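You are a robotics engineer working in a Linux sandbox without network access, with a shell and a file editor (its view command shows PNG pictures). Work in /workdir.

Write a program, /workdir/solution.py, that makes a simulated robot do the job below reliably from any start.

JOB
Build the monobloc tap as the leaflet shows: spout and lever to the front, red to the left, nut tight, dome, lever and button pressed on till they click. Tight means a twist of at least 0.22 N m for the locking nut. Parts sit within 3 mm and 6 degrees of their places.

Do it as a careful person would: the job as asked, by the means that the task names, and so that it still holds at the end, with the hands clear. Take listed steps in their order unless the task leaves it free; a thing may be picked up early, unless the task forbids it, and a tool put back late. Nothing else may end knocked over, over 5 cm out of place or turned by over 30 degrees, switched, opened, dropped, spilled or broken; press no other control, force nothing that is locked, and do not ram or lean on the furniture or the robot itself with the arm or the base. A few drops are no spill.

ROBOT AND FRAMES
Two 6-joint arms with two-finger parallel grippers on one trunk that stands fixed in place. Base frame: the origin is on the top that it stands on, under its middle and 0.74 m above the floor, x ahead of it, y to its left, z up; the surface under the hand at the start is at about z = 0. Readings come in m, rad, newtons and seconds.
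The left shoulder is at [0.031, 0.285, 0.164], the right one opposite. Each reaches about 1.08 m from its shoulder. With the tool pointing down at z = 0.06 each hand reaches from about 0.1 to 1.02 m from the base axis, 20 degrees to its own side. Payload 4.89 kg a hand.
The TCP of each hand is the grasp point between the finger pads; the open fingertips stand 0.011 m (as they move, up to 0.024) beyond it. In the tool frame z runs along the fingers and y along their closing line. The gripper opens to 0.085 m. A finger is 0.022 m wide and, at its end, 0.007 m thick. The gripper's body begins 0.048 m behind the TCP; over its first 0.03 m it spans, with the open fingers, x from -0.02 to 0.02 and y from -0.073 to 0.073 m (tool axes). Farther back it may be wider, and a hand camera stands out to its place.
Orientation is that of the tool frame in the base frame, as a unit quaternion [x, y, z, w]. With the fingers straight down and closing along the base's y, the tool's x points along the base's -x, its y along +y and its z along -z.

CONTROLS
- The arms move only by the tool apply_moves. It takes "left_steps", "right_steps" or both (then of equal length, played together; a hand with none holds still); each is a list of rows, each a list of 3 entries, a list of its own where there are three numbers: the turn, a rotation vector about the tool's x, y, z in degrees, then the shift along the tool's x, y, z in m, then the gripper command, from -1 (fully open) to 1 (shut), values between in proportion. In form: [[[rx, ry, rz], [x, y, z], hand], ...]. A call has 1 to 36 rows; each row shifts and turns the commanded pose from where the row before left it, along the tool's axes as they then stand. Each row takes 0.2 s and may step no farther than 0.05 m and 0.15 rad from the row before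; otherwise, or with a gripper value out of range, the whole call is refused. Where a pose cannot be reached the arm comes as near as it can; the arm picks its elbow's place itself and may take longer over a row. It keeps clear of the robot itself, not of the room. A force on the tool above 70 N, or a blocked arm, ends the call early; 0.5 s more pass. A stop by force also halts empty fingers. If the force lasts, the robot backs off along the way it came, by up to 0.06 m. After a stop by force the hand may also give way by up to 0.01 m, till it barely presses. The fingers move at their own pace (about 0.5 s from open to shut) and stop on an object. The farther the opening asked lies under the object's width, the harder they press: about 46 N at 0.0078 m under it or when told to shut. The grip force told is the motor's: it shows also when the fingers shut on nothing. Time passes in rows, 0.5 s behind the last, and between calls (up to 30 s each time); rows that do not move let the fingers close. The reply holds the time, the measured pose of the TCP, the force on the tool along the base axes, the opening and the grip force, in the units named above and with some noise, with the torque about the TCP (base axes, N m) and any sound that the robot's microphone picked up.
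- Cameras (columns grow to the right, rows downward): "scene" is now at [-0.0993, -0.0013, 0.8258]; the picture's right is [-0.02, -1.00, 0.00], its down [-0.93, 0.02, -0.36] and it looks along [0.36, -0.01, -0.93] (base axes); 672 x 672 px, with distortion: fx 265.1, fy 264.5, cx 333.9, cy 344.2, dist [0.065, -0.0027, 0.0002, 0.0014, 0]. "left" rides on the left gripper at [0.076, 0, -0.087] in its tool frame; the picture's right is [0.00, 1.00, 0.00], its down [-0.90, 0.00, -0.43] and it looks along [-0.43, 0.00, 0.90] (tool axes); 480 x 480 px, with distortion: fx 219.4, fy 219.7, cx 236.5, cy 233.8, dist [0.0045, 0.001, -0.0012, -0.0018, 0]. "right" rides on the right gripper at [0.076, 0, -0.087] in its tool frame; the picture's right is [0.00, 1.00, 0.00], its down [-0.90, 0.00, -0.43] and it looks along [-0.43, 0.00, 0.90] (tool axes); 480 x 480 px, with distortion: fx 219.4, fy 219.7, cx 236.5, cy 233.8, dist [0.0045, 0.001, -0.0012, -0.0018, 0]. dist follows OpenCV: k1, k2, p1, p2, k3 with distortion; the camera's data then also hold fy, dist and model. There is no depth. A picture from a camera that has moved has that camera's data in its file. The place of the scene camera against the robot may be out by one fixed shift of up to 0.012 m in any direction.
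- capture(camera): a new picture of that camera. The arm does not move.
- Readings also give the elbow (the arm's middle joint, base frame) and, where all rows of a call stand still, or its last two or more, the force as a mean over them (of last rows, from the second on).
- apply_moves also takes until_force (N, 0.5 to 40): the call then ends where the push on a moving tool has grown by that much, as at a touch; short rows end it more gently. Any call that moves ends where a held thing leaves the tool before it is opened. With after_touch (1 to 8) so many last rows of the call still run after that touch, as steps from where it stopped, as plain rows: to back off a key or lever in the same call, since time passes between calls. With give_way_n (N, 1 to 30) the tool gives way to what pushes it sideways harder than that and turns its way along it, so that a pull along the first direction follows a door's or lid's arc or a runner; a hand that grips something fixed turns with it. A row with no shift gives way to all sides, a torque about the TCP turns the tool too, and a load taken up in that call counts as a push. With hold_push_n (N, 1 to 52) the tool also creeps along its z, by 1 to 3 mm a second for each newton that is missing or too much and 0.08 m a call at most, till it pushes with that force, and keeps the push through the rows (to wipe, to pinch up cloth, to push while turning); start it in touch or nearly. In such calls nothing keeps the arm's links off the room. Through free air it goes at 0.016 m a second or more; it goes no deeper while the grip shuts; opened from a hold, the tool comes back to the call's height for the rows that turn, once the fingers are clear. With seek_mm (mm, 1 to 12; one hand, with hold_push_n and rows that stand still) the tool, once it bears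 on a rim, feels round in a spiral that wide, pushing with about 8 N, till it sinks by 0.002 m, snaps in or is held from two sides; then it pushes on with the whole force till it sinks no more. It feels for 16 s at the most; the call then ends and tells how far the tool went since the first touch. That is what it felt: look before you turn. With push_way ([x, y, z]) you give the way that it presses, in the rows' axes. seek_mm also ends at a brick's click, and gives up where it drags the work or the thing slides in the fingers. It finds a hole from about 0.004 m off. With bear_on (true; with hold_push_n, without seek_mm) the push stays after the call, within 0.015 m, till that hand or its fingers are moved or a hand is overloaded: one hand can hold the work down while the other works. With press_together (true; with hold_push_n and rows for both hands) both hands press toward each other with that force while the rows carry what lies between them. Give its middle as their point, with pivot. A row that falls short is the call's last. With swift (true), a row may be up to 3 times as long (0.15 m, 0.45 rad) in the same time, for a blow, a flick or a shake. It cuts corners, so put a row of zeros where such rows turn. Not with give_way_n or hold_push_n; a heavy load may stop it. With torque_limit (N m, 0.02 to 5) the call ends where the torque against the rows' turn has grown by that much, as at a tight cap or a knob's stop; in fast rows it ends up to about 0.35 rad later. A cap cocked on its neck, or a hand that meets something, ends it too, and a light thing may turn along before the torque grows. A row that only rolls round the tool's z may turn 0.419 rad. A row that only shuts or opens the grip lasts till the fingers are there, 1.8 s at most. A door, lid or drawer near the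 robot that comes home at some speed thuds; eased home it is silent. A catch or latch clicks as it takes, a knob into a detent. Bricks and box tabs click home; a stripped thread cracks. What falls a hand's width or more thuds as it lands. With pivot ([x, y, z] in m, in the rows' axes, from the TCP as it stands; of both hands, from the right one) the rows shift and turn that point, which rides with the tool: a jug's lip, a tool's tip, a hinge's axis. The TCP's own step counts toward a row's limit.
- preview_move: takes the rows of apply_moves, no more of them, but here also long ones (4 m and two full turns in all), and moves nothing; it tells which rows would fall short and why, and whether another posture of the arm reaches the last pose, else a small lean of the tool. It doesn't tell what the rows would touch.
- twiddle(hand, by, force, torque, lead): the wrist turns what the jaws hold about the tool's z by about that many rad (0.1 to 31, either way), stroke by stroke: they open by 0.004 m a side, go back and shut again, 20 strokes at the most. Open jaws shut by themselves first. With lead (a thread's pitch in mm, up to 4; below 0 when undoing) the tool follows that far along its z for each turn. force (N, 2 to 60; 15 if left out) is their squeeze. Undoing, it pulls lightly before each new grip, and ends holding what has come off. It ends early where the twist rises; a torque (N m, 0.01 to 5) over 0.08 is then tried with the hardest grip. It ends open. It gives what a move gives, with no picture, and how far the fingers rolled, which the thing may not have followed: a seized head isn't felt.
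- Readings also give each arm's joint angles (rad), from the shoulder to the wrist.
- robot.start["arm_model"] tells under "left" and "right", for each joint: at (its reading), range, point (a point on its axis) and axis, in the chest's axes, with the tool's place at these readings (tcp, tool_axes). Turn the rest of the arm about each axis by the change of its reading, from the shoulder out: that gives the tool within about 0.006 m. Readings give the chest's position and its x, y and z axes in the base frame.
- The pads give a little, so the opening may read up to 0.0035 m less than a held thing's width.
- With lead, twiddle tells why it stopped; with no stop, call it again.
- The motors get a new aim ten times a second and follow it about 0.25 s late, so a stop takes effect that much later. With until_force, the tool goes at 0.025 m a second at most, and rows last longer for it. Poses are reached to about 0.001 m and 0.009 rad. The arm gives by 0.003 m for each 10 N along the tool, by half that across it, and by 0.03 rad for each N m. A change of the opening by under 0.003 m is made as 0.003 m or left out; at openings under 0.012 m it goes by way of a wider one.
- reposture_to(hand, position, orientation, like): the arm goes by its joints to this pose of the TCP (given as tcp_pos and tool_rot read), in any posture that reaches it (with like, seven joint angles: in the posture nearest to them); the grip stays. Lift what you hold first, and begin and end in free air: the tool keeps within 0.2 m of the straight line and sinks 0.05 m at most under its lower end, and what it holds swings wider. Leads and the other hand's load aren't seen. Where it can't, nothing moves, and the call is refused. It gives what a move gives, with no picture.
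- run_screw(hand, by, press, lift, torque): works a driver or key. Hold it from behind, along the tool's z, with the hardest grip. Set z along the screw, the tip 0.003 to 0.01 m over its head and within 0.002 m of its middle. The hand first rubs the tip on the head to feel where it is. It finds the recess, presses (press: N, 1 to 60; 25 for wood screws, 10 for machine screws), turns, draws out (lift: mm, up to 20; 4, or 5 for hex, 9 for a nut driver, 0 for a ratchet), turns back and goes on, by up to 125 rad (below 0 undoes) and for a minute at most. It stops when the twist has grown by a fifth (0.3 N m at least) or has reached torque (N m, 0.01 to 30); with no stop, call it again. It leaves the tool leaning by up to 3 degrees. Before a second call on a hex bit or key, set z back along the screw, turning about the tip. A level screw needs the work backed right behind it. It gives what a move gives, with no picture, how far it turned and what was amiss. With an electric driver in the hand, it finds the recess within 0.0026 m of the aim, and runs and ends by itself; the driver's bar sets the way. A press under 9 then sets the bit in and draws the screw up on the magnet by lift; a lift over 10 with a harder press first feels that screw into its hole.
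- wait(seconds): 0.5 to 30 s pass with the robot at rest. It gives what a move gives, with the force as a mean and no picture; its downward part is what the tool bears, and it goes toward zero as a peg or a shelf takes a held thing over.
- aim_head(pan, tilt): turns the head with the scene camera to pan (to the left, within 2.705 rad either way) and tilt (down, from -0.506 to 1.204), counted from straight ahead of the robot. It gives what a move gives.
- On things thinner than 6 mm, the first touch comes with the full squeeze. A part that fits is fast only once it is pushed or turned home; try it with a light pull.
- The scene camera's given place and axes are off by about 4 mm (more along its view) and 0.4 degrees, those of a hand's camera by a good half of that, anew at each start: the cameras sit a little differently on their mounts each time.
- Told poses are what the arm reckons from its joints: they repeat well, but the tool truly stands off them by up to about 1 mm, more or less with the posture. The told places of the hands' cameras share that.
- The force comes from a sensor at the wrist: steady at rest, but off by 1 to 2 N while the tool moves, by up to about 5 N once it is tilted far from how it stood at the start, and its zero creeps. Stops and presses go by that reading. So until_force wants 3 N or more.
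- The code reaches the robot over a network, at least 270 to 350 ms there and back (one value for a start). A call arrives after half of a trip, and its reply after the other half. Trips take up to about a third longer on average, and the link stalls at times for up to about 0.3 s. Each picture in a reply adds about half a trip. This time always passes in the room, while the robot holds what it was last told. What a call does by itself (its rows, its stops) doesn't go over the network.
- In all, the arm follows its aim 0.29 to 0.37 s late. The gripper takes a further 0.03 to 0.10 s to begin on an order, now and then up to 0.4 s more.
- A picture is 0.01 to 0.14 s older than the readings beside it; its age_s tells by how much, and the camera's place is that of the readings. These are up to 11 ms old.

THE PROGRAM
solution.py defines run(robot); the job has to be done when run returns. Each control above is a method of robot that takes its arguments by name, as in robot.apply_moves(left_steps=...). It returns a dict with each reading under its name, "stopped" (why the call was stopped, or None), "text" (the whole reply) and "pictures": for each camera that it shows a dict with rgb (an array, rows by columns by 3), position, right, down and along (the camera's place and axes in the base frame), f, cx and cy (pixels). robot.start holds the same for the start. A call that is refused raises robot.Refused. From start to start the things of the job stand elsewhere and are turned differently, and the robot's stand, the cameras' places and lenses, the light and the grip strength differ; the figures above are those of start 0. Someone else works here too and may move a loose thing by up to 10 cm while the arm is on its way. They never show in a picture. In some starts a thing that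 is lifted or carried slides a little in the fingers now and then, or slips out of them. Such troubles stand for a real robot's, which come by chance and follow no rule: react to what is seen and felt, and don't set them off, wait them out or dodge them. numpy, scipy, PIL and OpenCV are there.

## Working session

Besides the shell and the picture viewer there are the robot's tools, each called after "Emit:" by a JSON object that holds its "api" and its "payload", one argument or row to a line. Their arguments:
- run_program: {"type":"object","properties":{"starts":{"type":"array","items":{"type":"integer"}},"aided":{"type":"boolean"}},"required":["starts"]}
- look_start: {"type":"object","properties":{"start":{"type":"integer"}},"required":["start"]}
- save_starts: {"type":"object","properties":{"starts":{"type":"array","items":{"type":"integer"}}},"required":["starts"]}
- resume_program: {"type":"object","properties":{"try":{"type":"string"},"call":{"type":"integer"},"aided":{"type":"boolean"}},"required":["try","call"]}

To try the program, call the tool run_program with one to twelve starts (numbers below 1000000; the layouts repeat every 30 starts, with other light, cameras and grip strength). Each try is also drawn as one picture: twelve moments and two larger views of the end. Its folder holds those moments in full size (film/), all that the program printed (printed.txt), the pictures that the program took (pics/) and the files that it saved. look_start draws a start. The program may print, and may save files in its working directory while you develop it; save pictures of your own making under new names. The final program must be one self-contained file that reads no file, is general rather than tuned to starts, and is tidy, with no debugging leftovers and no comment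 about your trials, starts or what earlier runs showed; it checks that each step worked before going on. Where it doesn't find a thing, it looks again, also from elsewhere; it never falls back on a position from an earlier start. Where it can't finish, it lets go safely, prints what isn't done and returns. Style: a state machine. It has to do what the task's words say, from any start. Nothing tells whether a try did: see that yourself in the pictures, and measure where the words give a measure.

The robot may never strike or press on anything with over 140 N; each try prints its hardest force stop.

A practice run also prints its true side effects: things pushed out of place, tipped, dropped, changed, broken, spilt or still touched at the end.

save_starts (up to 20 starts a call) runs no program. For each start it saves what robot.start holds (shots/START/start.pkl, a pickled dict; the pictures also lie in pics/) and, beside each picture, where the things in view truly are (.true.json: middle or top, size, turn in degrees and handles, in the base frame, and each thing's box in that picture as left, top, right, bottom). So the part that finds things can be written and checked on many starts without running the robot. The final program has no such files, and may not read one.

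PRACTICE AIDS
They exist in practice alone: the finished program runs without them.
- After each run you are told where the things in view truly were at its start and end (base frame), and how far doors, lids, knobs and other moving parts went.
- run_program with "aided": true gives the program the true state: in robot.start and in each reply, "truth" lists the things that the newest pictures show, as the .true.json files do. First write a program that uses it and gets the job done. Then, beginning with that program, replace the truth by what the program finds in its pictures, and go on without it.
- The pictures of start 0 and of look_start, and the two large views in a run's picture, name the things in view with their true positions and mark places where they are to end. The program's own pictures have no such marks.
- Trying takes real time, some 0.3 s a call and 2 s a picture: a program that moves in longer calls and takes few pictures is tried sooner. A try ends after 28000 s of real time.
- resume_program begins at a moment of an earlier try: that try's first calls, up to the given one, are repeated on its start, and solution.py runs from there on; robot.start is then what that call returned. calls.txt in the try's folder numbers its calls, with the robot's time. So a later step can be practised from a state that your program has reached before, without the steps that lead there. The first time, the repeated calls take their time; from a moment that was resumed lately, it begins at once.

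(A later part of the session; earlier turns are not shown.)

```bash
cd /workdir && cat src/35_search.py src/40_parts.py
```

```text
# ---------------------------------------------------------------- finding things

FOUND, SURE = 0.26, 0.4


def ramp(value, zero, one):
    return np.clip((value - zero) / (one - zero), 0, 1)


def colour_likeness(rgb):
    """How well pixels that are balanced on the mat agree with each colour, along a new first axis."""
    red, green, blue = np.moveaxis(np.log(np.maximum(rgb, 0) + 8), -1, 0)
    warm, cool, light = red - green, blue - green, (red + green + blue) / 3 - np.log(98)
    likeness = {
        MAT: ramp(np.hypot(warm + 0.165, cool + 0.275), 0.11, 0.06) * ramp(light, -0.7, -0.45) * ramp(light, 0.5, 0.35),
        WHITE: ramp(np.hypot(warm + 0.055, cool + 0.11), 0.15, 0.07) * ramp(light, -0.6, -0.2),
        WOOD: ramp(np.hypot(warm - 0.14, cool + 0.36), 0.19, 0.11),
        DARK: ramp(light, -0.25, -0.5),
        BRASS: ramp(cool, -0.38, -0.5) * ramp(warm, -0.14, -0.06) * ramp(warm, 0.55, 0.4),
        BLUE: ramp(cool, 0.08, 0.22) * ramp(cool - warm, 0.15, 0.4),
        RED: ramp(warm, 0.1, 0.35) * ramp(warm + cool, -0.05, 0.15),
        CHROME: ramp(warm + cool, -0.4, -0.3) * ramp(np.abs(cool + 0.08), 0.38, 0.26) * ramp(warm, 0.3, 0.18)}
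    return np.array([likeness[colour] for colour in sorted(likeness)])


def painted(thing, views, others=()):
    """What some pictures show on a thing's surface: pixel values, the colours that belong there, and their weights."""
    found = [(np.zeros((0, 3)), np.zeros(0, int), np.zeros(0))]
    for view in views:
        points, colours, weights = thing.shape.face(carry(inverse(thing.pose), view.eye), thing.pose[2, :3])
        places = carry(thing.pose, points)
        found.append((sample(view.rgb, view.pixels(places)), colours, weights * view.shows(places, others)))
    return [np.concatenate(column) for column in zip(*found)]


def colour_score(thing, views, others=()):
    """How well the pictures show a thing's colours where they belong; each colour counts alike."""
    rgb, colours, weights = painted(thing, views, others)
    likeness = colour_likeness(rgb)[colours, np.arange(len(colours))]
    hits, counts = np.bincount(colours, weights * likeness, MAT), np.bincount(colours, weights, MAT)
    trust = np.minimum(counts, 4)
    return (trust @ (hits / (counts + 1e-9)) + 0.25) / (trust.sum() + 0.5)


def redness(thing, views, others=()):
    """How much redder the pictures are on a thing's red mark than on its blue; a hidden mark counts as grey."""
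    rgb, colours, weights = painted(thing, views, others)
    warmth = np.log((rgb[:, 0] + 8) / (rgb[:, 1] + 8))
    means = np.bincount(colours, weights * warmth, MAT) / (np.bincount(colours, weights, MAT) + 2)
    return means[RED] - means[BLUE]


def score(thing, views, others=()):
    """From 0 to 1, how well the pictures bear out that a thing is where it is said to be."""
    return edge_score(thing, views, others) * (0.25 + 0.75 * colour_score(thing, views, others))


def share_in_view(thing, view, others=()):
    return view.shows(carry(thing.pose, thing.shape.spots[::10]), others).mean()


class Overhead:
    """A picture redrawn as if its camera looked straight down, as maps of colours and of edges by their direction."""

    FOCUS, HALF, DIRECTIONS = 250, 360, 8

    def __init__(self, view):
        self.eye = view.eye
        steps = (np.arange(2 * self.HALF) - self.HALF) / self.FOCUS
        pixels = view.pixels(self.eye + np.stack(np.broadcast_arrays(steps, steps[:, None], -1), axis=-1))
        rgb, clear = sample(view.rgb, pixels), sample(view.clear, pixels) > 0.99
        dx, dy = (cv2.Scharr(rgb, -1, *axis, scale=1 / 32) for axis in ((1, 0), (0, 1)))
        lopsided, skew = dot(dx, dx) - dot(dy, dy), 2 * dot(dx, dy)
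        contrast = np.sqrt(np.hypot(lopsided, skew))
        strength = firmness(contrast * np.minimum(1, 2.5 * contrast / (cv2.dilate(contrast, np.ones((3, 3))) + 1) - 1.3).clip(0))
        direction = np.arctan2(skew, lopsided) / 2
        edges = [strength * ramp(np.abs(wrap(direction - k * np.pi / self.DIRECTIONS, np.pi)), 32 * DEG, 15 * DEG)
                 for k in range(self.DIRECTIONS)]
        self.seeds = [(np.argwhere((edge > 0.4) & clear)[:, ::-1] - self.HALF) / self.FOCUS for edge in edges]
        self.maps = np.array([np.where(clear, cv2.dilate(layer.astype(np.float32), np.ones((2, 2))), 0.2)
                              for layer in (*edges, *colour_likeness(rgb))], np.float32)

    def read(self, layers, points, places):
        """The maps' values at some points of a pattern, for each of the places that it is shifted to."""
        gain = self.FOCUS / (self.eye[2] - points[:, 2])
        column, row = (np.clip((places[:, k, None] + points[:, k] - self.eye[k]) * gain + self.HALF + 1,
                               0, 2 * self.HALF - 1).astype(int) for k in (0, 1))
        return self.maps[layers, row, column]

    def proposals(self, shape, stance, yaws):
        """(merit, pose) for where a shape's look from above turns up, in one stance turned by each yaw."""
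        above = carry(inverse(stance), carry(stance, shape.middle) + 1.5 * UP)
        rim, directions, lengths = shape.outline(above, stance[2, :3])
        rim, directions = (part[evenly(lengths, 48)] for part in (rim, directions))
        spots, colours, _ = shape.face(above, stance[2, :3])
        spots, colours = (part[evenly(1 / np.bincount(colours)[colours] ** 0.5, 24 * bool(len(colours)))]
                          for part in (spots, colours))
        found = []
        for pose in turn(UP, yaws) @ stance:
            edge, along = carry(pose, rim), directions @ pose[:3, :3].T
            if edge[:, 2].max() > self.eye[2] - 0.03:
                break
            layers = np.rint(np.arctan2(along[:, 0], -along[:, 1]) / np.pi * self.DIRECTIONS).astype(int) % self.DIRECTIONS
            places = np.vstack([self.eye[:2] + self.seeds[layers[k]] * (self.eye[2] - edge[k, 2]) - edge[k, :2]
                                for k in (2, 15, 28, 41)])
            places = places[on_bench(places + carry(pose, shape.middle)[:2])]
            merit = self.read(layers[::4], edge[::4], places).mean(axis=1)
            places = places[np.argsort(-merit)[:400 if len(yaws) > 1 else 4000]]
            paint = self.read(colours + self.DIRECTIONS, carry(pose, spots), places)
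            merit = self.read(layers, edge, places).mean(axis=1) * (0.25 + 0.75 * (paint.sum(axis=1) + 1) / (len(spots) + 1))
            for _ in range(3 if len(yaws) > 1 else 8):
                if len(merit) and merit.max() > 0.2:
                    best = merit.argmax()
                    found.append((merit[best], moved(pose, [*places[best], 0])))
                    merit[np.abs(places - places[best]).max(axis=1) < 0.012] = 0
        return found


@dataclass
class Stance:
    """A way for a shape to lie: its pose over the origin, and the span of yaws to try for it, in degrees.

    If it is propped, the shape can lie so only on or against another thing.
    """
    pose: np.ndarray
    yaws: float
    level: bool
    propped: bool


def lying(shape, roll=0, pitch=0, spin=0, floor=0.0, yaws=360, level=True, propped=False):
    """The stance of a shape that is spun and tipped by some degrees and set down on a floor."""
    pose = turn(X, roll * DEG) @ turn(Y, pitch * DEG) @ turn(UP, spin * DEG)
    pose = moved(pose, UP * (floor - carry(pose, shape.skin)[:, 2].min()))
    return Stance(pose, yaws, level and roll % 180 == pitch % 180 == 0, propped or floor > 0)


ON_FLOOR = np.array([5 * MM, 5 * MM, 0.2 * MM, 0.1 * DEG, 0.1 * DEG, 8 * DEG])
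ANYHOW = np.array([5 * MM, 5 * MM, 2 * MM, 5 * DEG, 5 * DEG, 8 * DEG])


def refit(thing, views, others=(), reach=4.0):
    """A thing fitted anew to some pictures, with the merit that they give it."""
    thing = fit(thing, views, ON_FLOOR if thing.level else ANYHOW, others, reach)
    return replace(thing, merit=score(thing, views, others))


def likeliest(shape, poses, views, others=()):
    """The shape at that one of some poses which the pictures bear out best."""
    things = [Thing(shape, pose) for pose in poses]
    return max((replace(thing, merit=score(thing, views, others)) for thing in things), key=lambda thing: thing.merit)


def turned_best(thing, views, others=()):
    """A thing with a red mark, turned about its axis so that the mark lies where the pictures show it."""
    if thing.shape not in LOOK_ALIKES:
        return thing
    yaws = np.array(LOOK_ALIKES[thing.shape]) * DEG
    rivals = [replace(thing, pose=pose) for pose in thing.pose @ turn(UP, yaws)]
    worths = [redness(rival, views, others) for rival in rivals] + 0.035 * (yaws == 0)
    return refit(rivals[worths.argmax()], views, others)


def right_side_up(thing, views, others=()):
    """A thing as it is, or turned over if the pictures speak for that."""
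    if thing.shape not in UNDERSIDES or thing.merit < FOUND or abs(thing.pose[2, 2]) < 0.8 or not views:
        return thing
    half_turn, lead = UNDERSIDES[thing.shape]
    rival = refit(Thing(thing.shape, thing.pose @ half_turn, thing.level and thing.shape is not LEVER), views, others)
    return rival if rival.merit > score(thing, views, others) + lead * np.sign(thing.pose[2, 2]) else thing


def on_bench(places):
    return (places[:, 0] > -0.05) & (places[:, 0] < 0.8) & (np.abs(places[:, 1]) < 0.75)


def search(shape, stances, views, overheads, others=(), tries=8, share=0.55):
    """The likeliest places of a shape in some pictures, the best first."""
    proposals = []
    for stance, overhead in itertools.product(stances, overheads):
        span = np.ptp(carry(stance.pose, shape.spots)[:, :2], axis=0).max()
        count = min(int(span * stance.yaws * DEG / (7 * MM)) + 1, 120)
        yaws = (np.arange(count) / count - 0.5) * stance.yaws * DEG
        proposals += [(*proposal, stance) for proposal in overhead.proposals(shape, stance.pose, yaws)]
    tried, found = [], []
    for _, pose, stance in sorted(proposals, key=lambda proposal: -proposal[0]):
        thing = Thing(shape, pose, stance.level)
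        rivals = [other for other, kind in tried if kind is stance and np.linalg.norm(other.middle - thing.middle) < 0.012]
        if len(rivals) > 3 or any(np.linalg.norm(rotation_between(other.pose, pose)) < 14 * DEG for other in rivals):
            continue
        useful = [view for view in views if share_in_view(thing, view, others) > share]
        if useful:
            tried.append((thing, stance))
            found.append(turned_best(refit(thing, useful, others, reach=3.0), useful, others))
        if len(tried) >= tries:
            break
    return sorted(found, key=lambda thing: -thing.merit)


IN_FINGERS = np.array([3 * MM, 0.4 * MM, 3 * MM, 0.7 * DEG, 5 * DEG, 1.5 * DEG])


def search_in_hand(held, view, pads):
    """Where a held thing may have slid to, the likeliest first: along the pads, and about their closing line.

    pads is a pose between them, with the tool's axes.
    """
    ray = unit(held.middle - view.eye)
    across, along = combinations(np.arange(-24, 24.1, 1) * MM, np.arange(-12, 12.1, 3) * MM)
    offsets = np.outer(across, np.cross(pads[:3, 1], ray)) + np.outer(along, ray)
    proposals = []
    for angle in np.arange(-120, 121, 4) * DEG:
        pose = pads @ turn(Y, angle) @ inverse(pads) @ held.pose
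        points, directions, lengths = view.outline(Thing(held.shape, pose))
        if lengths.sum() > 0.02:
            some = evenly(lengths, 70)
            pixels, normals = view.across(carry(pose, points[some]) + offsets[:, None], directions[some] @ pose[:3, :3].T)
            clear = sample(view.clear, pixels)
            merits = (firmness(view.edginess(pixels, normals)) * clear).sum(axis=1) / (clear.sum(axis=1) + 10)
            proposals.append((merits.max(), moved(pose, offsets[merits.argmax()])))
    found = [fit(Thing(held.shape, pose), [view], IN_FINGERS, reach=3, axes=pads[:3, :3])
             for _, pose in sorted(proposals, key=lambda proposal: -proposal[0])[:10]]
    return sorted((replace(thing, merit=score(thing, [view])) for thing in found), key=lambda thing: -thing.merit)


# ---------------------------------------------------------------- the parts and how they are held

EVERY_WAY = tuple(range(0, 360, 15))
BLOCK_TOP = 38 * MM
BODY_TOP = 131 * MM
REST_TOP = 8.5 * MM
HALF_WIDTH = 0.585
TO_THE_WALL = 0.37


@dataclass
class Hold:
    """A stretch of a part for the pads to close on, in millimetres and degrees in the part's frame.

    The fingertips may reach by depth beyond its middle, and the pads may close at any of the turns about its axis.
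    """
    middle: tuple
    width: float
    depth: float
    turns: tuple = EVERY_WAY
    axis_pitch: float = 0

    @property
    def opening(self):
        return min(self.width * MM + 14 * MM, FULL_OPENING)

    def tip_height(self, poses):
        """The height of the fingertips' lowest corner at some tool poses."""
        x, y, z = np.moveaxis(poses[..., 2, :3], -1, 0)
        return (poses[..., 2, 3] + z * tip_reach(self.width * MM)
                - np.abs(x) * PAD_HALF_WIDTH - np.abs(y) * (self.opening / 2 + 4 * MM))

    def grasps(self, leans=(0,), sideways=(0,), depths=(np.inf,)):
        """Tool poses in the part's frame, and how far each is from the best grip."""
        depths = np.unique(np.minimum(depths, self.depth))
        turns, leans, sideways, depths = combinations(self.turns, leans, sideways, depths)
        offsets = np.column_stack([sideways * MM, 0 * depths, depths * MM - tip_reach(self.width * MM)])
        place = frame(origin=np.array(self.middle) * MM) @ turn(Y, self.axis_pitch * DEG)
        poses = place @ turn(UP, turns * DEG) @ turn(Y, leans * DEG) @ HAND_DOWN @ frame(origin=offsets)
        return poses, np.abs(sideways) / 15 + 0.5 * (1 - depths / self.depth)


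@dataclass(eq=False)
class Part:
    """A part of the tap. Heights are those of its origin over the bench.

    It goes down the tap without force as far as snug and ends at seat. It is fitted by the first of its holds.
    The fingertips, at press_opening, feel and press a face that lies crown over its origin. It is set down
    in the last of its stances, and may fall into any of its odd stances.
    """
    name: str
    shape: Shape
    snug: float
    seat: float
    holds: list
    stances: list
    odd_stances: list = field(default_factory=list)
    keyed: bool = False
    screws: bool = False
    clicks: bool = False
    crown: float = None
    press_opening: float = 0.0

    @property
    def slides_on(self):
        """Whether it is let go at snug to drop the rest of the way."""
        return self.snug > self.seat + 0.02

    @property
    def rests(self):
        """Tilts from which it rights itself when it is let go."""
        steady = np.arctan2(self.shape.high[1], self.shape.middle[2]) - 20 * DEG
        return np.linspace(0, steady, int(steady / (16 * DEG)) + 2)

    def tap_stances(self, top):
        """How it may come to lie on the tap, which is built up to a height."""
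        yaws = self.stances[0].yaws
        return [lying(self.shape, floor=self.seat if self.slides_on else self.snug, yaws=yaws, level=False),
                lying(self.shape, floor=top, yaws=yaws, level=False), lying(self.shape, pitch=20, floor=top - 0.012)]


def standing(shape, yaws):
    return [lying(shape, yaws=yaws)]


def tumbled(shape, yaws, pitches, leanings=()):
    """The stances of a round part that has fallen: on a fixture, tipped over, or leaning on something."""
    return [lying(shape, floor=BLOCK_TOP, yaws=yaws), lying(shape, floor=REST_TOP, yaws=yaws),
            *(lying(shape, pitch=pitch, yaws=360 if pitch % 180 else yaws) for pitch in pitches),
            *(lying(shape, pitch=pitch, propped=True) for pitch in leanings)]


def bearing_ring(name, snug, seat):
    return Part(name, BEARING_RING, snug, seat, [Hold((0, 0, 6), 50.8, 5)],
                standing(BEARING_RING, 0), tumbled(BEARING_RING, 0, [90], [15, 45, 70]))


PARTS = [
    Part('base ring', BASE_RING, 0.080, 0.038, [Hold((0, 0, 6), 56.8, 5), Hold((0, 0, 4), 56.8, 5)],
         standing(BASE_RING, 0), tumbled(BASE_RING, 0, [90, 180], [15, 45, 70])),
    bearing_ring('lower bearing ring', 0.077, 0.048),
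    Part('spout', SPOUT, 0.056, 0.056,
         [Hold((-55, 0, 38), 20.8, 13, (0, 180)), *(Hold((-x, 0, 14 + 0.437 * x), 20.8, 10, axis_pitch=-66) for x in (60, 85, 110))],
         [lying(SPOUT, floor=REST_TOP, level=False), lying(SPOUT, pitch=-19)],
         [lying(SPOUT, roll=side * 90, spin=side * 6) for side in (1, -1)], keyed=True),
    bearing_ring('upper bearing ring', 0.106, 0.106),
    Part('cartridge', CARTRIDGE, 0.0998, 0.0998, [Hold((0, 0, 58), 8.8, 8, (0, 90, 180, 270)), Hold((0, 0, 24), 34.8, 10)],
         standing(CARTRIDGE, 360), tumbled(CARTRIDGE, 360, [45, 90]), keyed=True, crown=0.066),
    Part('locking nut', NUT, 0.1255, 0.121, [Hold((0, 0, 21), 31.5, 5, tuple(range(30, 360, 60))), Hold((0, 0, 9), 46.6, 8)],
         standing(NUT, 60), tumbled(NUT, 60, [90, 124, 180], [20]), screws=True, crown=0.026, press_opening=0.018),
    Part('dome', DOME, 0.116, 0.1145, [Hold((0, 0, 15), 52.7, 7)],
         standing(DOME, 0), tumbled(DOME, 0, [90, 180], [20]), clicks=True, crown=0.035, press_opening=0.033),
    Part('lever', LEVER, 0.1515, 0.150, [Hold((0, 0, 15), 39.5, 7, (0, 180)), Hold((0, 0, 15), 39.5, 7), Hold((0, 0, 5), 39.5, 5)],
         standing(LEVER, 360),
         [lying(LEVER, pitch=-24), lying(LEVER, pitch=176), *(lying(LEVER, roll=side * 90, spin=side * 8) for side in (1, -1))],
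         keyed=True, clicks=True, crown=0.025, press_opening=0.016),
    Part('button', BUTTON, 0.177, 0.1755, [Hold((0, 0, 6.5), 18, 5), Hold((0, 0, 2), 18, 2)],
         standing(BUTTON, 360), tumbled(BUTTON, 360, [90, 180]), keyed=True, clicks=True, crown=0.009),
]

SWIVEL_HOLD = Hold((-125, 0, 69), 20.8, 9, (0, 180))


class Bench:
    """What is known to stand and lie on the bench."""

    def __init__(self):
        self.fixtures, self.built, self.loose, self.ruled_out = [], [], [], []

    def __iter__(self):
        return iter(self.fixtures + self.built + self.loose)

    def besides(self, thing):
        return [other for other in self if other is not thing]

    @property
    def spout(self):
        """The spout, once it is on the tap."""
        return next((thing for thing in self.built if thing.shape is SPOUT), None)

    @property
    def printed(self):
        """The things that bear pictures of parts."""
        return [thing for thing in self.fixtures if thing.shape in (LEAFLET, CARTON)]

    @property
    def wall(self):
        """How far ahead the bench ends at the wall."""
        return self.fixtures[0].pose[0, 3] + TO_THE_WALL if self.fixtures else np.inf

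    @property
    def tap_top(self):
        return max([BODY_TOP] + [thing.skin[:, 2].max() for thing in self.built if thing.shape is not SPOUT])

    def on_axis(self, thing, within):
        """Whether a thing's origin lies within some distance of the tap's axis."""
        return np.linalg.norm((thing.pose - self.fixtures[0].pose)[:2, 3]) < within

    def holds(self, thing):
        """Whether a thing lies on this bench."""
        return not self.fixtures or (abs(thing.middle[1] - self.fixtures[0].middle[1]) < HALF_WIDTH
                                     and thing.middle[0] < self.wall)

    def find_fixtures(self, views):
        """Looks for the things that stay where they are; False if the block with the tap's body is missing."""
        overheads = [Overhead(view) for view in views]
        self.fixtures = []
        for shape, yaws, share in ((BLOCK, 60, 0.55), (LEAFLET, 50, 0.1), (CARTON, 50, 0.1), (REST, 360, 0.55)):
            found = search(shape, standing(shape, yaws), views, overheads, self.fixtures, 20, share)
            self.fixtures += [thing for thing in found if thing.merit > 0.22 and self.holds(thing)][:1]
            if not self.fixtures:
                return False
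        return True

    def orient_rest(self, views):
        """Tells the two ends of the spout's rest apart, once the spout that lies on it is known."""
        for rest in (thing for thing in self.fixtures if thing.shape is REST):
            rest.pose = likeliest(REST, rest.pose @ turn(UP, [0, np.pi]), views, self.besides(rest)).pose

    def plausible(self, thing):
        """Whether a thing lies on this bench, inside nothing solid, and not just where the fingers found nothing."""
        points = carry(thing.pose, thing.shape.spots[::5])
        points = points + 2 * MM * (UP + unit(thing.middle - points))
        inside = any(other.hides(thing.middle + 3 * UP, points).mean() > 0.2
                     for other in self.fixtures if other.shape is not LEAFLET)
        missed = any(other.shape is thing.shape and np.linalg.norm(other.middle - thing.middle) < 4 * MM
                     and other.pose[:3, 2] @ thing.pose[:3, 2] > 0.98 for other in self.ruled_out)
        return self.holds(thing) and not inside and not missed

    def hunt(self, part, views, known):
        """Candidates for a part that has fallen among some known things and may lie in any way."""
        solid = self.fixtures + self.built
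        views = [view.without(self.printed + known) for view in views]
        props, found = cKDTree(np.vstack([thing.skin for thing in solid + known])), []
        overheads = [Overhead(view) for view in views]
        for stance in part.tap_stances(self.tap_top):
            things = search(part.shape, [stance], views, overheads, solid, tries=4, share=0.3)
            found += [thing for thing in things if self.on_axis(thing, 0.02)]
        views = [view.without(self.built) for view in views]
        overheads = [Overhead(view) for view in views]
        for stance in part.stances + part.odd_stances:
            things = search(part.shape, [stance], views, overheads, solid, tries=5, share=0.45)
            found += [thing for thing in things if not stance.propped or props.query(thing.skin)[0].min() < 4 * MM]
        return found

    def scan(self, views, parts, fallen=None):
        """Brings the places of some loose parts up to date; one of them may have fallen."""
        def showing(thing, others):
            return [view for view in views
                    if np.linalg.norm(thing.middle - view.eye) < 0.4 and share_in_view(thing, view, others) > 0.55]

        tracked, solid = [], self.fixtures + self.built
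        for thing in self.loose:
            others = self.besides(thing)
            useful = showing(thing, others)
            tracked.append(turned_best(refit(thing, useful, others), useful, others) if useful else thing)

        wanted, fresh, overheads = [part.shape for part in parts], [], []
        for part in {part.shape: part for part in parts}.values():
            if sum(thing.shape is part.shape and thing.merit > SURE for thing in tracked) < wanted.count(part.shape):
                overheads = overheads or [Overhead(view.without(self.printed)) for view in views]
                fresh += search(part.shape, part.stances, views, overheads, solid)
        if fallen:
            known = [thing for thing in tracked if thing.shape is not fallen.shape and thing.merit > FOUND]
            tracked, fresh = ([right_side_up(thing, showing(thing, solid), solid) if thing.shape is fallen.shape else thing
                               for thing in things] for things in (tracked, fresh + self.hunt(fallen, views, known)))

        def rank(thing):
            followed = thing in tracked and not (fallen and thing.shape is fallen.shape)
            return thing.merit + thing.shape.radius + 0.1 * followed + 0.05 * thing.level + 0.03 * (tilt(thing.pose) < 0.1)

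        self.loose, free = [], [view.without([]) for view in views]
        for thing in sorted((thing for thing in tracked + fresh if thing.merit > FOUND), key=rank, reverse=True):
            shares = [(share_in_view(thing, whole), share_in_view(thing, rest)) for whole, rest in zip(views, free)]
            taken = any(whole > 0.3 for whole, _ in shares) and all(rest < 0.6 * whole or whole <= 0.3 for whole, rest in shares)
            near = any(np.linalg.norm(thing.middle - other.middle) < 0.015 for other in self.loose)
            if thing.shape in wanted and not taken and not near and self.plausible(thing):
                wanted.remove(thing.shape)
                self.loose.append(thing)
                free = [view.without([thing]) for view in free]
```

```bash
cd /workdir && cat src/50_hand.py src/55_plan.py
```

```text
# ---------------------------------------------------------------- moving a hand

TRAVEL_MARGINS = (0.018, 0.005)
MEETING_HEIGHT = 0.38
STANDOFF = 0.08


class Trouble(Exception):
    """A step went wrong and has to be taken anew."""


class Lost(Trouble):
    """The part has gone astray, and may have fallen."""


class Hand:
    """One arm with its gripper and camera; it keeps clear of the things that are known on the bench."""

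    def __init__(self, robot, name, bench):
        self.robot, self.name, self.bench = robot, name, bench
        self.side = 1 if name == 'left' else -1
        self.easy_yaw = -self.side * 35 * DEG
        self.ready = moved(HAND_DOWN, [0.34, self.side * 0.24, MEETING_HEIGHT])
        self.other = self.tap = self.load = None
        self.mount = np.eye(4)
        self.opening, self.load_width = FULL_OPENING, 0.0
        self.sounds = ''
        self.read(robot.start)
        self.aim = self.rest = self.pose

    def read(self, reply):
        def reading(key):
            return np.array(reply[f'{self.name}_{key}'], float)

        self.pose = frame(Rotation.from_quat(reading('tool_rot')).as_matrix(), reading('tcp_pos'))
        self.force, self.width = reading('force'), float(reading('gripper_width'))
        self.stop = reply.get('stopped') or ''
        self.sounds += str(reply.get('heard') or '')

    @property
    def heard_click(self):
        return 'snap' in self.sounds or 'click' in self.sounds

    def body_gaps(self, posture, opening):
        """Room to spare between this arm and the robot itself or the wall; negative where a pose is out of reach."""
        points, radii = hand_balls(opening)
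        hand, wrist, arm = (posture.place(points), radii), posture.link_balls(6, 8), posture.link_balls(3, 5)
        other = Posture(-self.side, self.other.rest)
        points, radii = hand_balls(FULL_OPENING)
        tool = np.stack([other.place(points)] * 2, axis=2)
        fixed = (np.concatenate([MAST[0], other.links, tool[:, radii > 0.012]], axis=1),
                 np.concatenate([MAST[1], Posture.RADII + 0.015, radii[radii > 0.012] + 0.03]))
        gaps = [capsule_gaps(*hand, posture.links[:, :6], Posture.RADII[:6]),
                capsule_gaps(*wrist, posture.links[:, :4], Posture.RADII[:4] + 0.01),
                capsule_gaps(*hand, *fixed), capsule_gaps(*wrist, *fixed) - 0.01, capsule_gaps(*arm, *fixed) - 0.01]
        gaps += [self.bench.wall - centres[..., 0] - radii for centres, radii in (hand, wrist)]
        return np.minimum(np.hstack(gaps).min(axis=1) - SELF_MARGIN, 0.2 * posture.slack)

    def bench_gaps(self, posture, opening, load=None, things=None, floor=0.0):
        """How far the arm and its load stay from the things on the bench, as far as they stand above a floor."""
        points, radii = hand_balls(opening)
        if load:
            skin = carry(load.pose, load.shape.skin[::len(load.shape.skin) // 120 + 1])
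            points, radii = np.vstack([points, skin]), np.concatenate([radii, np.zeros(len(skin))])
        links, link_radii = posture.link_balls(4, 8)
        centres = np.concatenate([posture.place(points), links], axis=1)
        radii = np.concatenate([radii, link_radii + 0.01])
        skin = np.vstack([np.empty((0, 3)), *(thing.skin for thing in (self.bench if things is None else things))])
        nearest = cKDTree(skin[skin[:, 2] > floor + 2 * MM]).query(centres, distance_upper_bound=0.11)[0]
        return np.minimum((centres[..., 2] - radii)[:, radii > 0.01].min(axis=1) - floor, (nearest - radii).min(axis=1))

    def rows(self, path):
        path = np.concatenate([[self.aim], path])
        turns = rotation_between(path[:-1], path[1:]) / DEG
        shifts = (inverse(path[:-1]) @ path[1:])[:, :3, 3]
        command = float(np.clip(1 - 2 * self.opening / FULL_OPENING, -1, 1))
        return [[rotation.tolist(), offset.tolist(), command] for rotation, offset in zip(turns, shifts)]

    def allowed(self, path):
        """Whether the robot can follow a path; where it passes near itself, the robot is asked."""
        spare = self.body_gaps(Posture(self.side, np.concatenate([[self.aim], path])), self.width)
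        if spare.min() > 0.02 or spare.min() < min(spare[0], 0) - 0.01:
            return spare.min() > 0
        rows = self.rows(path[np.unique(np.linspace(0, len(path) - 1, 36).astype(int))])
        return f'{self.name} hand would fall short' not in self.robot.preview_move(**{f'{self.name}_steps': rows})

    def follow(self, path, **options):
        """Moves through the poses of a path, a row for each; True if a force that was asked for ended it."""
        for first in range(0, len(path), 36):
            piece, before = np.array(path[first:first + 36]), self.aim
            self.read(self.robot.apply_moves(**{f'{self.name}_steps': self.rows(piece)}, **options))
            self.aim = piece[-1]
            if self.load and ('left the tool' in self.stop or self.width < self.load_width - 4 * MM):
                self.aim, self.load = self.pose, None
                raise Lost('it slipped out of the fingers')
            if 'left the tool' in self.stop:
                self.aim = self.pose
                return self.follow(path[first + distance(piece, self.pose).argmin():], **options)
            if 'as was asked' in self.stop and 'until_force' in options:
                way = unit(piece[-1, :3, 3] - before[:3, 3])
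                self.aim = moved(before, way * dot(way, self.pose[:3, 3] - before[:3, 3]))
                return True
            if self.stop or 'hold_push_n' in options or distance(self.aim, self.pose) > 0.02:
                self.aim = self.pose
            if self.stop and not options:
                raise Trouble(f'the {self.name} arm was stopped: {self.stop}')
        return False

    def slide(self, offset, stride=0.025, **options):
        """Moves straight by an offset along the base axes."""
        rows = int(np.linalg.norm(offset) / stride) + 1
        return self.follow(moved(self.aim, np.arange(1, rows + 1)[:, None] / rows * offset), **options)

    def feel(self, offset, force):
        """Moves slowly by an offset; True if it met that force on the way."""
        return self.slide(offset, 0.005 if np.linalg.norm(offset) > 0.02 else 0.002, until_force=force)

    def grip(self, opening):
        self.opening = min(opening, FULL_OPENING)
        self.follow([self.aim] * 2)

    def close_on(self, hold):
        """Shuts the fingers; False, with the fingers open again, if what they meet isn't as wide as a hold."""
        self.grip(max(hold.width - 9, 0) * MM)
        self.load_width = self.width
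        if abs(self.width / MM - hold.width + 1) > 3:
            self.grip(hold.opening)
            return False
        return True

    def route(self, goal):
        """The lowest path to a pose that keeps clear of everything, or None."""
        ends = Posture(self.side, np.array([self.aim, goal]))
        end_gaps, lowest = self.bench_gaps(ends, self.width, self.load), min(self.aim[2, 3], goal[2, 3])
        heights, slack = np.arange(lowest, max(lowest + 0.01, 0.46), 0.04), min(ends.slack[0], 0) - 0.05
        for wanted, height, arc in itertools.product(TRAVEL_MARGINS, heights, (False, True)):
            margins = np.minimum(end_gaps - 3 * MM, wanted)
            corners = [self.aim, *(moved(end, UP * max(height - end[2, 3], 0)) for end in ends.poses), goal]
            legs = [Posture(self.side, glide(self.side, a, b, 0.015, arc)) for a, b in zip(corners, corners[1:])]
            if all(leg.slack.min() > slack and self.bench_gaps(leg, self.width, self.load).min() >= margin
                   for leg, margin in zip(legs, (margins[0], margins.min(), margins[1]))):
                legs = [glide(self.side, a, b, 0.025 if self.load else 0.045, arc)
                        for a, b in zip(corners, corners[1:]) if not np.allclose(a, b)] or [goal[None]]
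                path = np.concatenate([np.concatenate([leg, leg[-1:]]) for leg in legs])[:-1]
                if self.allowed(path):
                    return path
        return None

    def go(self, goal):
        path = self.route(goal)
        if path is None:
            raise Trouble(f'the {self.name} arm has no free way')
        self.follow(path)
        self.aim = frame(self.aim[:3, :3], self.pose[:3, 3])

    def settle(self, goal, tolerance=0.7 * MM):
        """Takes out what is left between the measured pose and a goal."""
        for gain in (1.0, 0.6, 0.5):
            offset, rotation = goal[:3, 3] - self.pose[:3, 3], rotation_between(self.pose, goal)
            if np.linalg.norm(offset) < tolerance and np.linalg.norm(rotation) < 0.012:
                return
            gain *= 0.6 if np.linalg.norm(offset) < 2 * MM else 1.0
            self.follow(glide(self.side, self.aim, moved(self.aim @ turn(rotation, gain), gain * offset), 0.02))

    def park(self):
        self.rest = moved(HAND_DOWN, [0.36, self.side * 0.56, 0.36])
        if distance(self.aim, self.rest) > 0.01:
            self.opening = FULL_OPENING
            self.go(self.rest)

    @contextlib.contextmanager
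    def minding(self, other):
        """Plans round the other arm as it now stands, away from its resting place."""
        rest, other.rest = other.rest, other.pose
        try:
            yield
        finally:
            other.rest = rest

    def withdraw(self):
        """Backs away from the other hand and parks."""
        if distance(self.pose, self.other.pose) < STANDOFF:
            self.slide(-STANDOFF * self.pose[:3, 2])
        with self.minding(self.other):
            self.go(self.ready)
            self.park()

    def look(self):
        return View(self.robot.capture(camera=self.name)['pictures'][self.name], self.mount, self.width)


# ---------------------------------------------------------------- choosing a grasp

LOOK_HEIGHT = 0.11
AS_IT_IS = np.pi


@dataclass
class Plan:
    """How to take a part: grasp is the tool's pose in its frame, and spin its yaw on the tap.

    Without a spin the part can't go to the tap from this grasp, and is first set down where it can.
    """
    hand: Hand
    hold: Hold
    grasp: np.ndarray
    spin: float = None


def room_beside(thing, spout):
    """How far a thing lies from under the spout's pipe."""
    pipe_line = carry(spout.pose, np.outer(np.linspace(0.04, 0.17, 27), -X))
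    return cKDTree(thing.skin[:, :2]).query(pipe_line[:, :2])[0].min() - 0.01


def taking_costs(hand, hold, thing, picks, others):
    """How awkward it is to come down to some tool poses round a thing; infinite where it can't be done."""
    floor = thing.skin[:, 2].min()
    way = Posture(hand.side, np.concatenate([moved(picks, UP * height) for height in (0, 0.02, 0.05, LOOK_HEIGHT)]))
    end = Posture(hand.side, picks)
    body, room, own = (gaps.reshape(4, -1).min(axis=0) for gaps in (
        hand.body_gaps(way, hold.opening), hand.bench_gaps(way, hold.opening, things=others, floor=floor),
        hand.bench_gaps(way, hold.opening, things=[thing], floor=floor)))
    closing = hand.bench_gaps(end, (hold.width + 7) * MM, things=[thing], floor=floor)
    possible = (body > 0) & (room > 3 * MM) & (own > 3 * MM) & (closing > MM) & (hold.tip_height(picks) > floor + 0.3 * MM)
    eyes = way.place(CAMERA[None, :3, 3])[:, 0]
    blind = np.any([other.hides(thing.middle, eyes) for other in others], axis=0).reshape(4, -1).mean(axis=0)
    costs = (2 * ramp(room, 0.015, 0) + ramp(body, 0.03, 0) + 0.1 * np.abs(end.roll) + blind
             + np.linalg.norm(picks[:, :3, 3] - SHOULDER * [1, hand.side, 1], axis=1))
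    return np.where(possible, costs, np.inf)


def fitting_plans(hand, part, thing, others):
    """(cost, plan) for the grasps that can take a part straight to the tap."""
    hold = part.holds[0]
    grasps = hold.grasps()[0]
    yaws = heading(grasps @ HAND_DOWN)
    spins = 0 * yaws if part.keyed else hand.easy_yaw - yaws
    picks = thing.pose @ grasps
    costs = taking_costs(hand, hold, thing, picks, others) + np.where(picks[:, 2, 2] < -0.6, 0, np.inf)
    beside = [other for other in others if other.shape is not BLOCK and other not in hand.bench.built]
    for height in (part.snug, 0.21):
        posture = Posture(hand.side, moved(hand.tap, UP * height) @ turn(UP, spins) @ grasps)
        free = (hand.body_gaps(posture, hold.opening) > 0) & (hand.bench_gaps(posture, hold.opening, things=beside) > 0.008)
        costs = np.where(free, costs, np.inf)
    axis_behind_fingers = inverse(grasps)[:, 0, 3] < -0.02
    costs = costs + 0.3 * np.abs(wrap(yaws + spins - hand.easy_yaw)) + 4 * axis_behind_fingers
    return [(cost, Plan(hand, hold, grasp, spin)) for cost, grasp, spin in zip(costs, grasps, spins) if cost < np.inf]


def righted(part, hold, grasps, rest):
    """Tool poses that stand a held part over the origin, tipped by rest at the most, and how far it has to drop there."""
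    up = part.stances[-1].pose[2, :3] @ grasps[:, :3, :3]
    angles = np.maximum(np.arccos(np.clip(-up[:, 2], -1, 1)) - rest, 0)
    tools = HAND_DOWN @ frame(Rotation.from_rotvec(unit(np.cross(UP, up) + 1e-6 * Y) * angles[:, None]).as_matrix())
    held = tools @ inverse(grasps)
    bottom = (held[:, 2, :3] @ part.shape.spots.T).min(axis=1) + held[:, 2, 3]
    lowest = np.minimum(bottom, hold.tip_height(tools) - MM)
    middle = held[:, :2, :3] @ part.shape.middle + held[:, :2, 3]
    return moved(tools, -np.column_stack([middle, lowest])), bottom - lowest


def set_down_pose(hand, part, hold, grasp, rest, near, without=None):
    """A tool pose that sets a held part down on a free spot near a place, where it can well be taken anew; or None."""
    others = hand.bench.besides(without)
    spots = np.column_stack(combinations(np.arange(0.16, 0.53, 0.03), np.arange(-0.45, 0.46, 0.03), [0.0]))
    room = cKDTree(np.vstack([other.skin for other in others]) * [1, 1, 0]).query(spots)[0] - min(part.shape.radius, 0.05)
    handy = np.hypot(spots[:, 0] - SHOULDER[0], SHOULDER[1] - np.abs(spots[:, 1])) > 0.31
    costs = np.linalg.norm(spots - near, axis=1) + 0.5 * ramp(room, 0.09 if rest else 0.06, 0.02)
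    spots = spots[np.argsort(np.where(handy & (room > 0.02), costs, np.inf))[:50:2]]
    spot, yaw = combinations(range(len(spots)), np.arange(-180, 180, 30) * DEG)
    poses = moved(turn(UP, yaw) @ righted(part, hold, grasp[None], rest)[0], spots[spot])
    load, free = Thing(part.shape, inverse(grasp)), True
    for height in (0, 0.05):
        posture = Posture(hand.side, moved(poses, UP * height))
        free = free & (hand.body_gaps(posture, hold.opening) > 0.005) & (
            hand.bench_gaps(posture, hold.opening, load, others) > 0.008)
    costs = 0.1 * spot + 0.3 * np.abs(posture.roll - Posture(hand.side, hand.aim).roll)
    poses, takers = poses[free][np.argsort(costs[free])], (hand, hand.other)
    for pose in poses[:60:6] if rest == AS_IT_IS else poses[:30]:
        stood = Thing(part.shape, pose @ load.pose)
        if rest == AS_IT_IS:
            if any(moving_plans(taker, part, stood, part.rests[-1]) for taker in takers):
                return pose
        elif rest or any(cost < 4 for taker in takers for cost, _ in fitting_plans(taker, part, stood, others)):
            return pose
    return next(iter(poses), None) if rest == AS_IT_IS else None


def moving_plans(hand, part, thing, rest):
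    """(cost, plan) for the grasps from which a part can be set down elsewhere, tipped by rest at the most."""
    plans, floor = [], thing.skin[:, 2].min()
    for rank, hold in enumerate(part.holds):
        grasps, costs = hold.grasps(range(-180, 180, 10), (0, -4, 4, -7.5, 7.5), (hold.depth, hold.depth / 2 + 1, 3))
        picks = thing.pose @ grasps
        keep = (picks[:, 2, 2] < -0.4) & (hold.tip_height(picks) > floor + 0.3 * MM) & (Posture(hand.side, picks).slack > 0)
        if keep.any():
            grasps, costs, picks = grasps[keep], costs[keep], picks[keep]
            places, drops = righted(part, hold, grasps, rest)
            clear = hand.bench_gaps(Posture(hand.side, moved(places, [0.5, 0, 0])), hold.opening, things=[]) > 0.008
            costs = costs + 0.3 * rank + 1.5 * ((np.pi - tilt(picks)) ** 2 + (np.pi - tilt(places)) ** 2) + 200 * drops
            usable = np.flatnonzero(clear & (drops < 5 * MM) & (hand.body_gaps(Posture(hand.side, picks), hold.opening) > 0))
            best = usable[np.argsort(costs[usable])[:200]]
            if len(best):
                costs = costs[best] + taking_costs(hand, hold, thing, picks[best], hand.bench.besides(thing))
                plans += [(cost, Plan(hand, hold, grasp)) for cost, grasp in zip(costs, grasps[best]) if cost < np.inf]
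    return plans


def taking_over(hand, part, hold, grasp):
    """The plan by which the other hand takes a part from above while this one holds it; or None."""
    busy, busy_radii = hand_balls(hold.width * MM)
    busy, skin, plans = np.stack([carry(grasp, busy)] * 2, axis=1)[None], cKDTree(part.shape.skin), []
    for free in part.holds:
        grasps, costs = free.grasps(depths=np.linspace(free.depth, 1.5, 4))
        for opening, back in ((free.width * MM, 0), ((free.width + 7) * MM, 0), (free.opening, 0.02)):
            points, radii = hand_balls(opening)
            centres = Posture(hand.side, grasps).place(points - back * UP)
            gaps = capsule_gaps(centres, radii, busy, busy_radii).min(axis=1)
            clear = opening == free.width * MM or (skin.query(centres)[0] - radii).min(axis=1) > MM
            costs = np.where(clear & (gaps > 3 * MM), costs + 0.2 * ramp(gaps, 0.015, 0), np.inf)
        plans.append((costs.min(), Plan(hand.other, free, grasps[costs.argmin()])))
    cost, plan = min(plans, key=lambda entry: entry[0])
    return plan if cost < np.inf else None


def meeting_pose(giver, grasp, plan):
    """The pose in which a hand holds out a part for the other one to take it by a plan; or None."""
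    ahead, swing, pitch, roll = combinations((0.29, 0.36), *(np.array(angles) * DEG for angles in (
        (-40, -25, -10, 10, 25, 40), (65, 90, 115), range(0, 360, 30))))
    poses = moved(turn(UP, swing) @ turn(X, giver.side * pitch) @ turn(UP, roll), np.outer(ahead, X) + MEETING_HEIGHT * UP)
    ends = [(hand, poses @ tool @ shift(z=-back))
            for hand, tool in ((giver, grasp), (plan.hand, plan.grasp)) for back in (0, STANDOFF)]

    def spare(hand, tools):
        posture = Posture(hand.side, tools)
        return np.minimum(hand.body_gaps(posture, FULL_OPENING), hand.bench_gaps(posture, FULL_OPENING) - 0.02)

    costs = 0
    for hand, tools in ends:
        joints = Posture(hand.side, tools).joints
        costs = costs + ramp(spare(hand, tools), 0.06, 0) + 0.2 * np.abs(joints[:, 5]) + np.cos(joints[:, 4]) ** 4
    return next((poses[best] for best in np.argsort(costs)[:40] if all(
        spare(hand, glide(hand.side, hand.ready, tools[best], 0.02)).min() > 0 for hand, tools in ends)), None)


def choose_plan(hands, part, thing):
    """The best way to take a part: to fit it, else to stand it up, else to hand it over, else to move it; or None."""
    def first_possible(plans, leads_on=lambda plan: True, tries=12):
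        for _, plan in sorted(plans, key=lambda entry: entry[0])[:tries]:
            if leads_on(plan) and plan.hand.route(moved(thing.pose @ plan.grasp, UP * LOOK_HEIGHT)) is not None:
                return plan
        return None

    def moving(rest):
        return [entry for hand in hands for entry in moving_plans(hand, part, thing, rest)]

    best = first_possible([entry for hand in hands for entry in fitting_plans(hand, part, thing, hand.bench.besides(thing))])
    gains = tilt(thing.pose) - part.rests
    for rest in part.rests[(gains < 125 * DEG) & ((gains > 25 * DEG) | (part.rests == 0))]:
        best = best or first_possible(moving(rest), lambda plan: set_down_pose(
            plan.hand, part, plan.hold, plan.grasp, rest, thing.middle, thing) is not None)
    plans = [] if best else moving(AS_IT_IS)
    return best or first_possible(plans, lambda plan: taking_over(plan.hand, part, plan.hold, plan.grasp), 60) or first_possible(plans)


def look_pose(hand, place, range_, unlike=None):
    """A tool pose from which the hand's camera sees a place from above, by a ray unlike a given one; or None."""
    yaw, pitch, off_centre = combinations(*(np.array(angles) * DEG for angles in (
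        range(-150, 181, 30), (0, 12, 25, -12), (0, 12, 25))))
    tools = turn(UP, yaw) @ turn(Y, pitch) @ HAND_DOWN
    rays = (tools @ turn(Y, off_centre - 25 * DEG))[:, :3, 2]
    tools = moved(tools, place - range_ * rays - tools[:, :3, :3] @ CAMERA[:3, 3])
    posture = Posture(hand.side, tools)
    eyes = (tools @ CAMERA)[:, :3, 3]
    free = ((hand.body_gaps(posture, FULL_OPENING) > 0) & (hand.bench_gaps(posture, FULL_OPENING) > 0.025)
            & (tools[:, 2, 3] > 0.13) & (rays[:, 2] < -0.8))
    costs = 0.3 * np.abs(posture.roll - Posture(hand.side, hand.aim).roll) + np.abs(pitch) + off_centre / 2
    if unlike is not None:
        costs = costs + 20 * np.maximum(rays @ unlike - 0.8, 0)
    for best in np.flatnonzero(free)[np.argsort(costs[free])][:10]:
        if not any(thing.hides(eyes[best], place[None])[0] for thing in hand.bench.fixtures) and hand.route(tools[best]) is not None:
            return tools[best]
    return None
```

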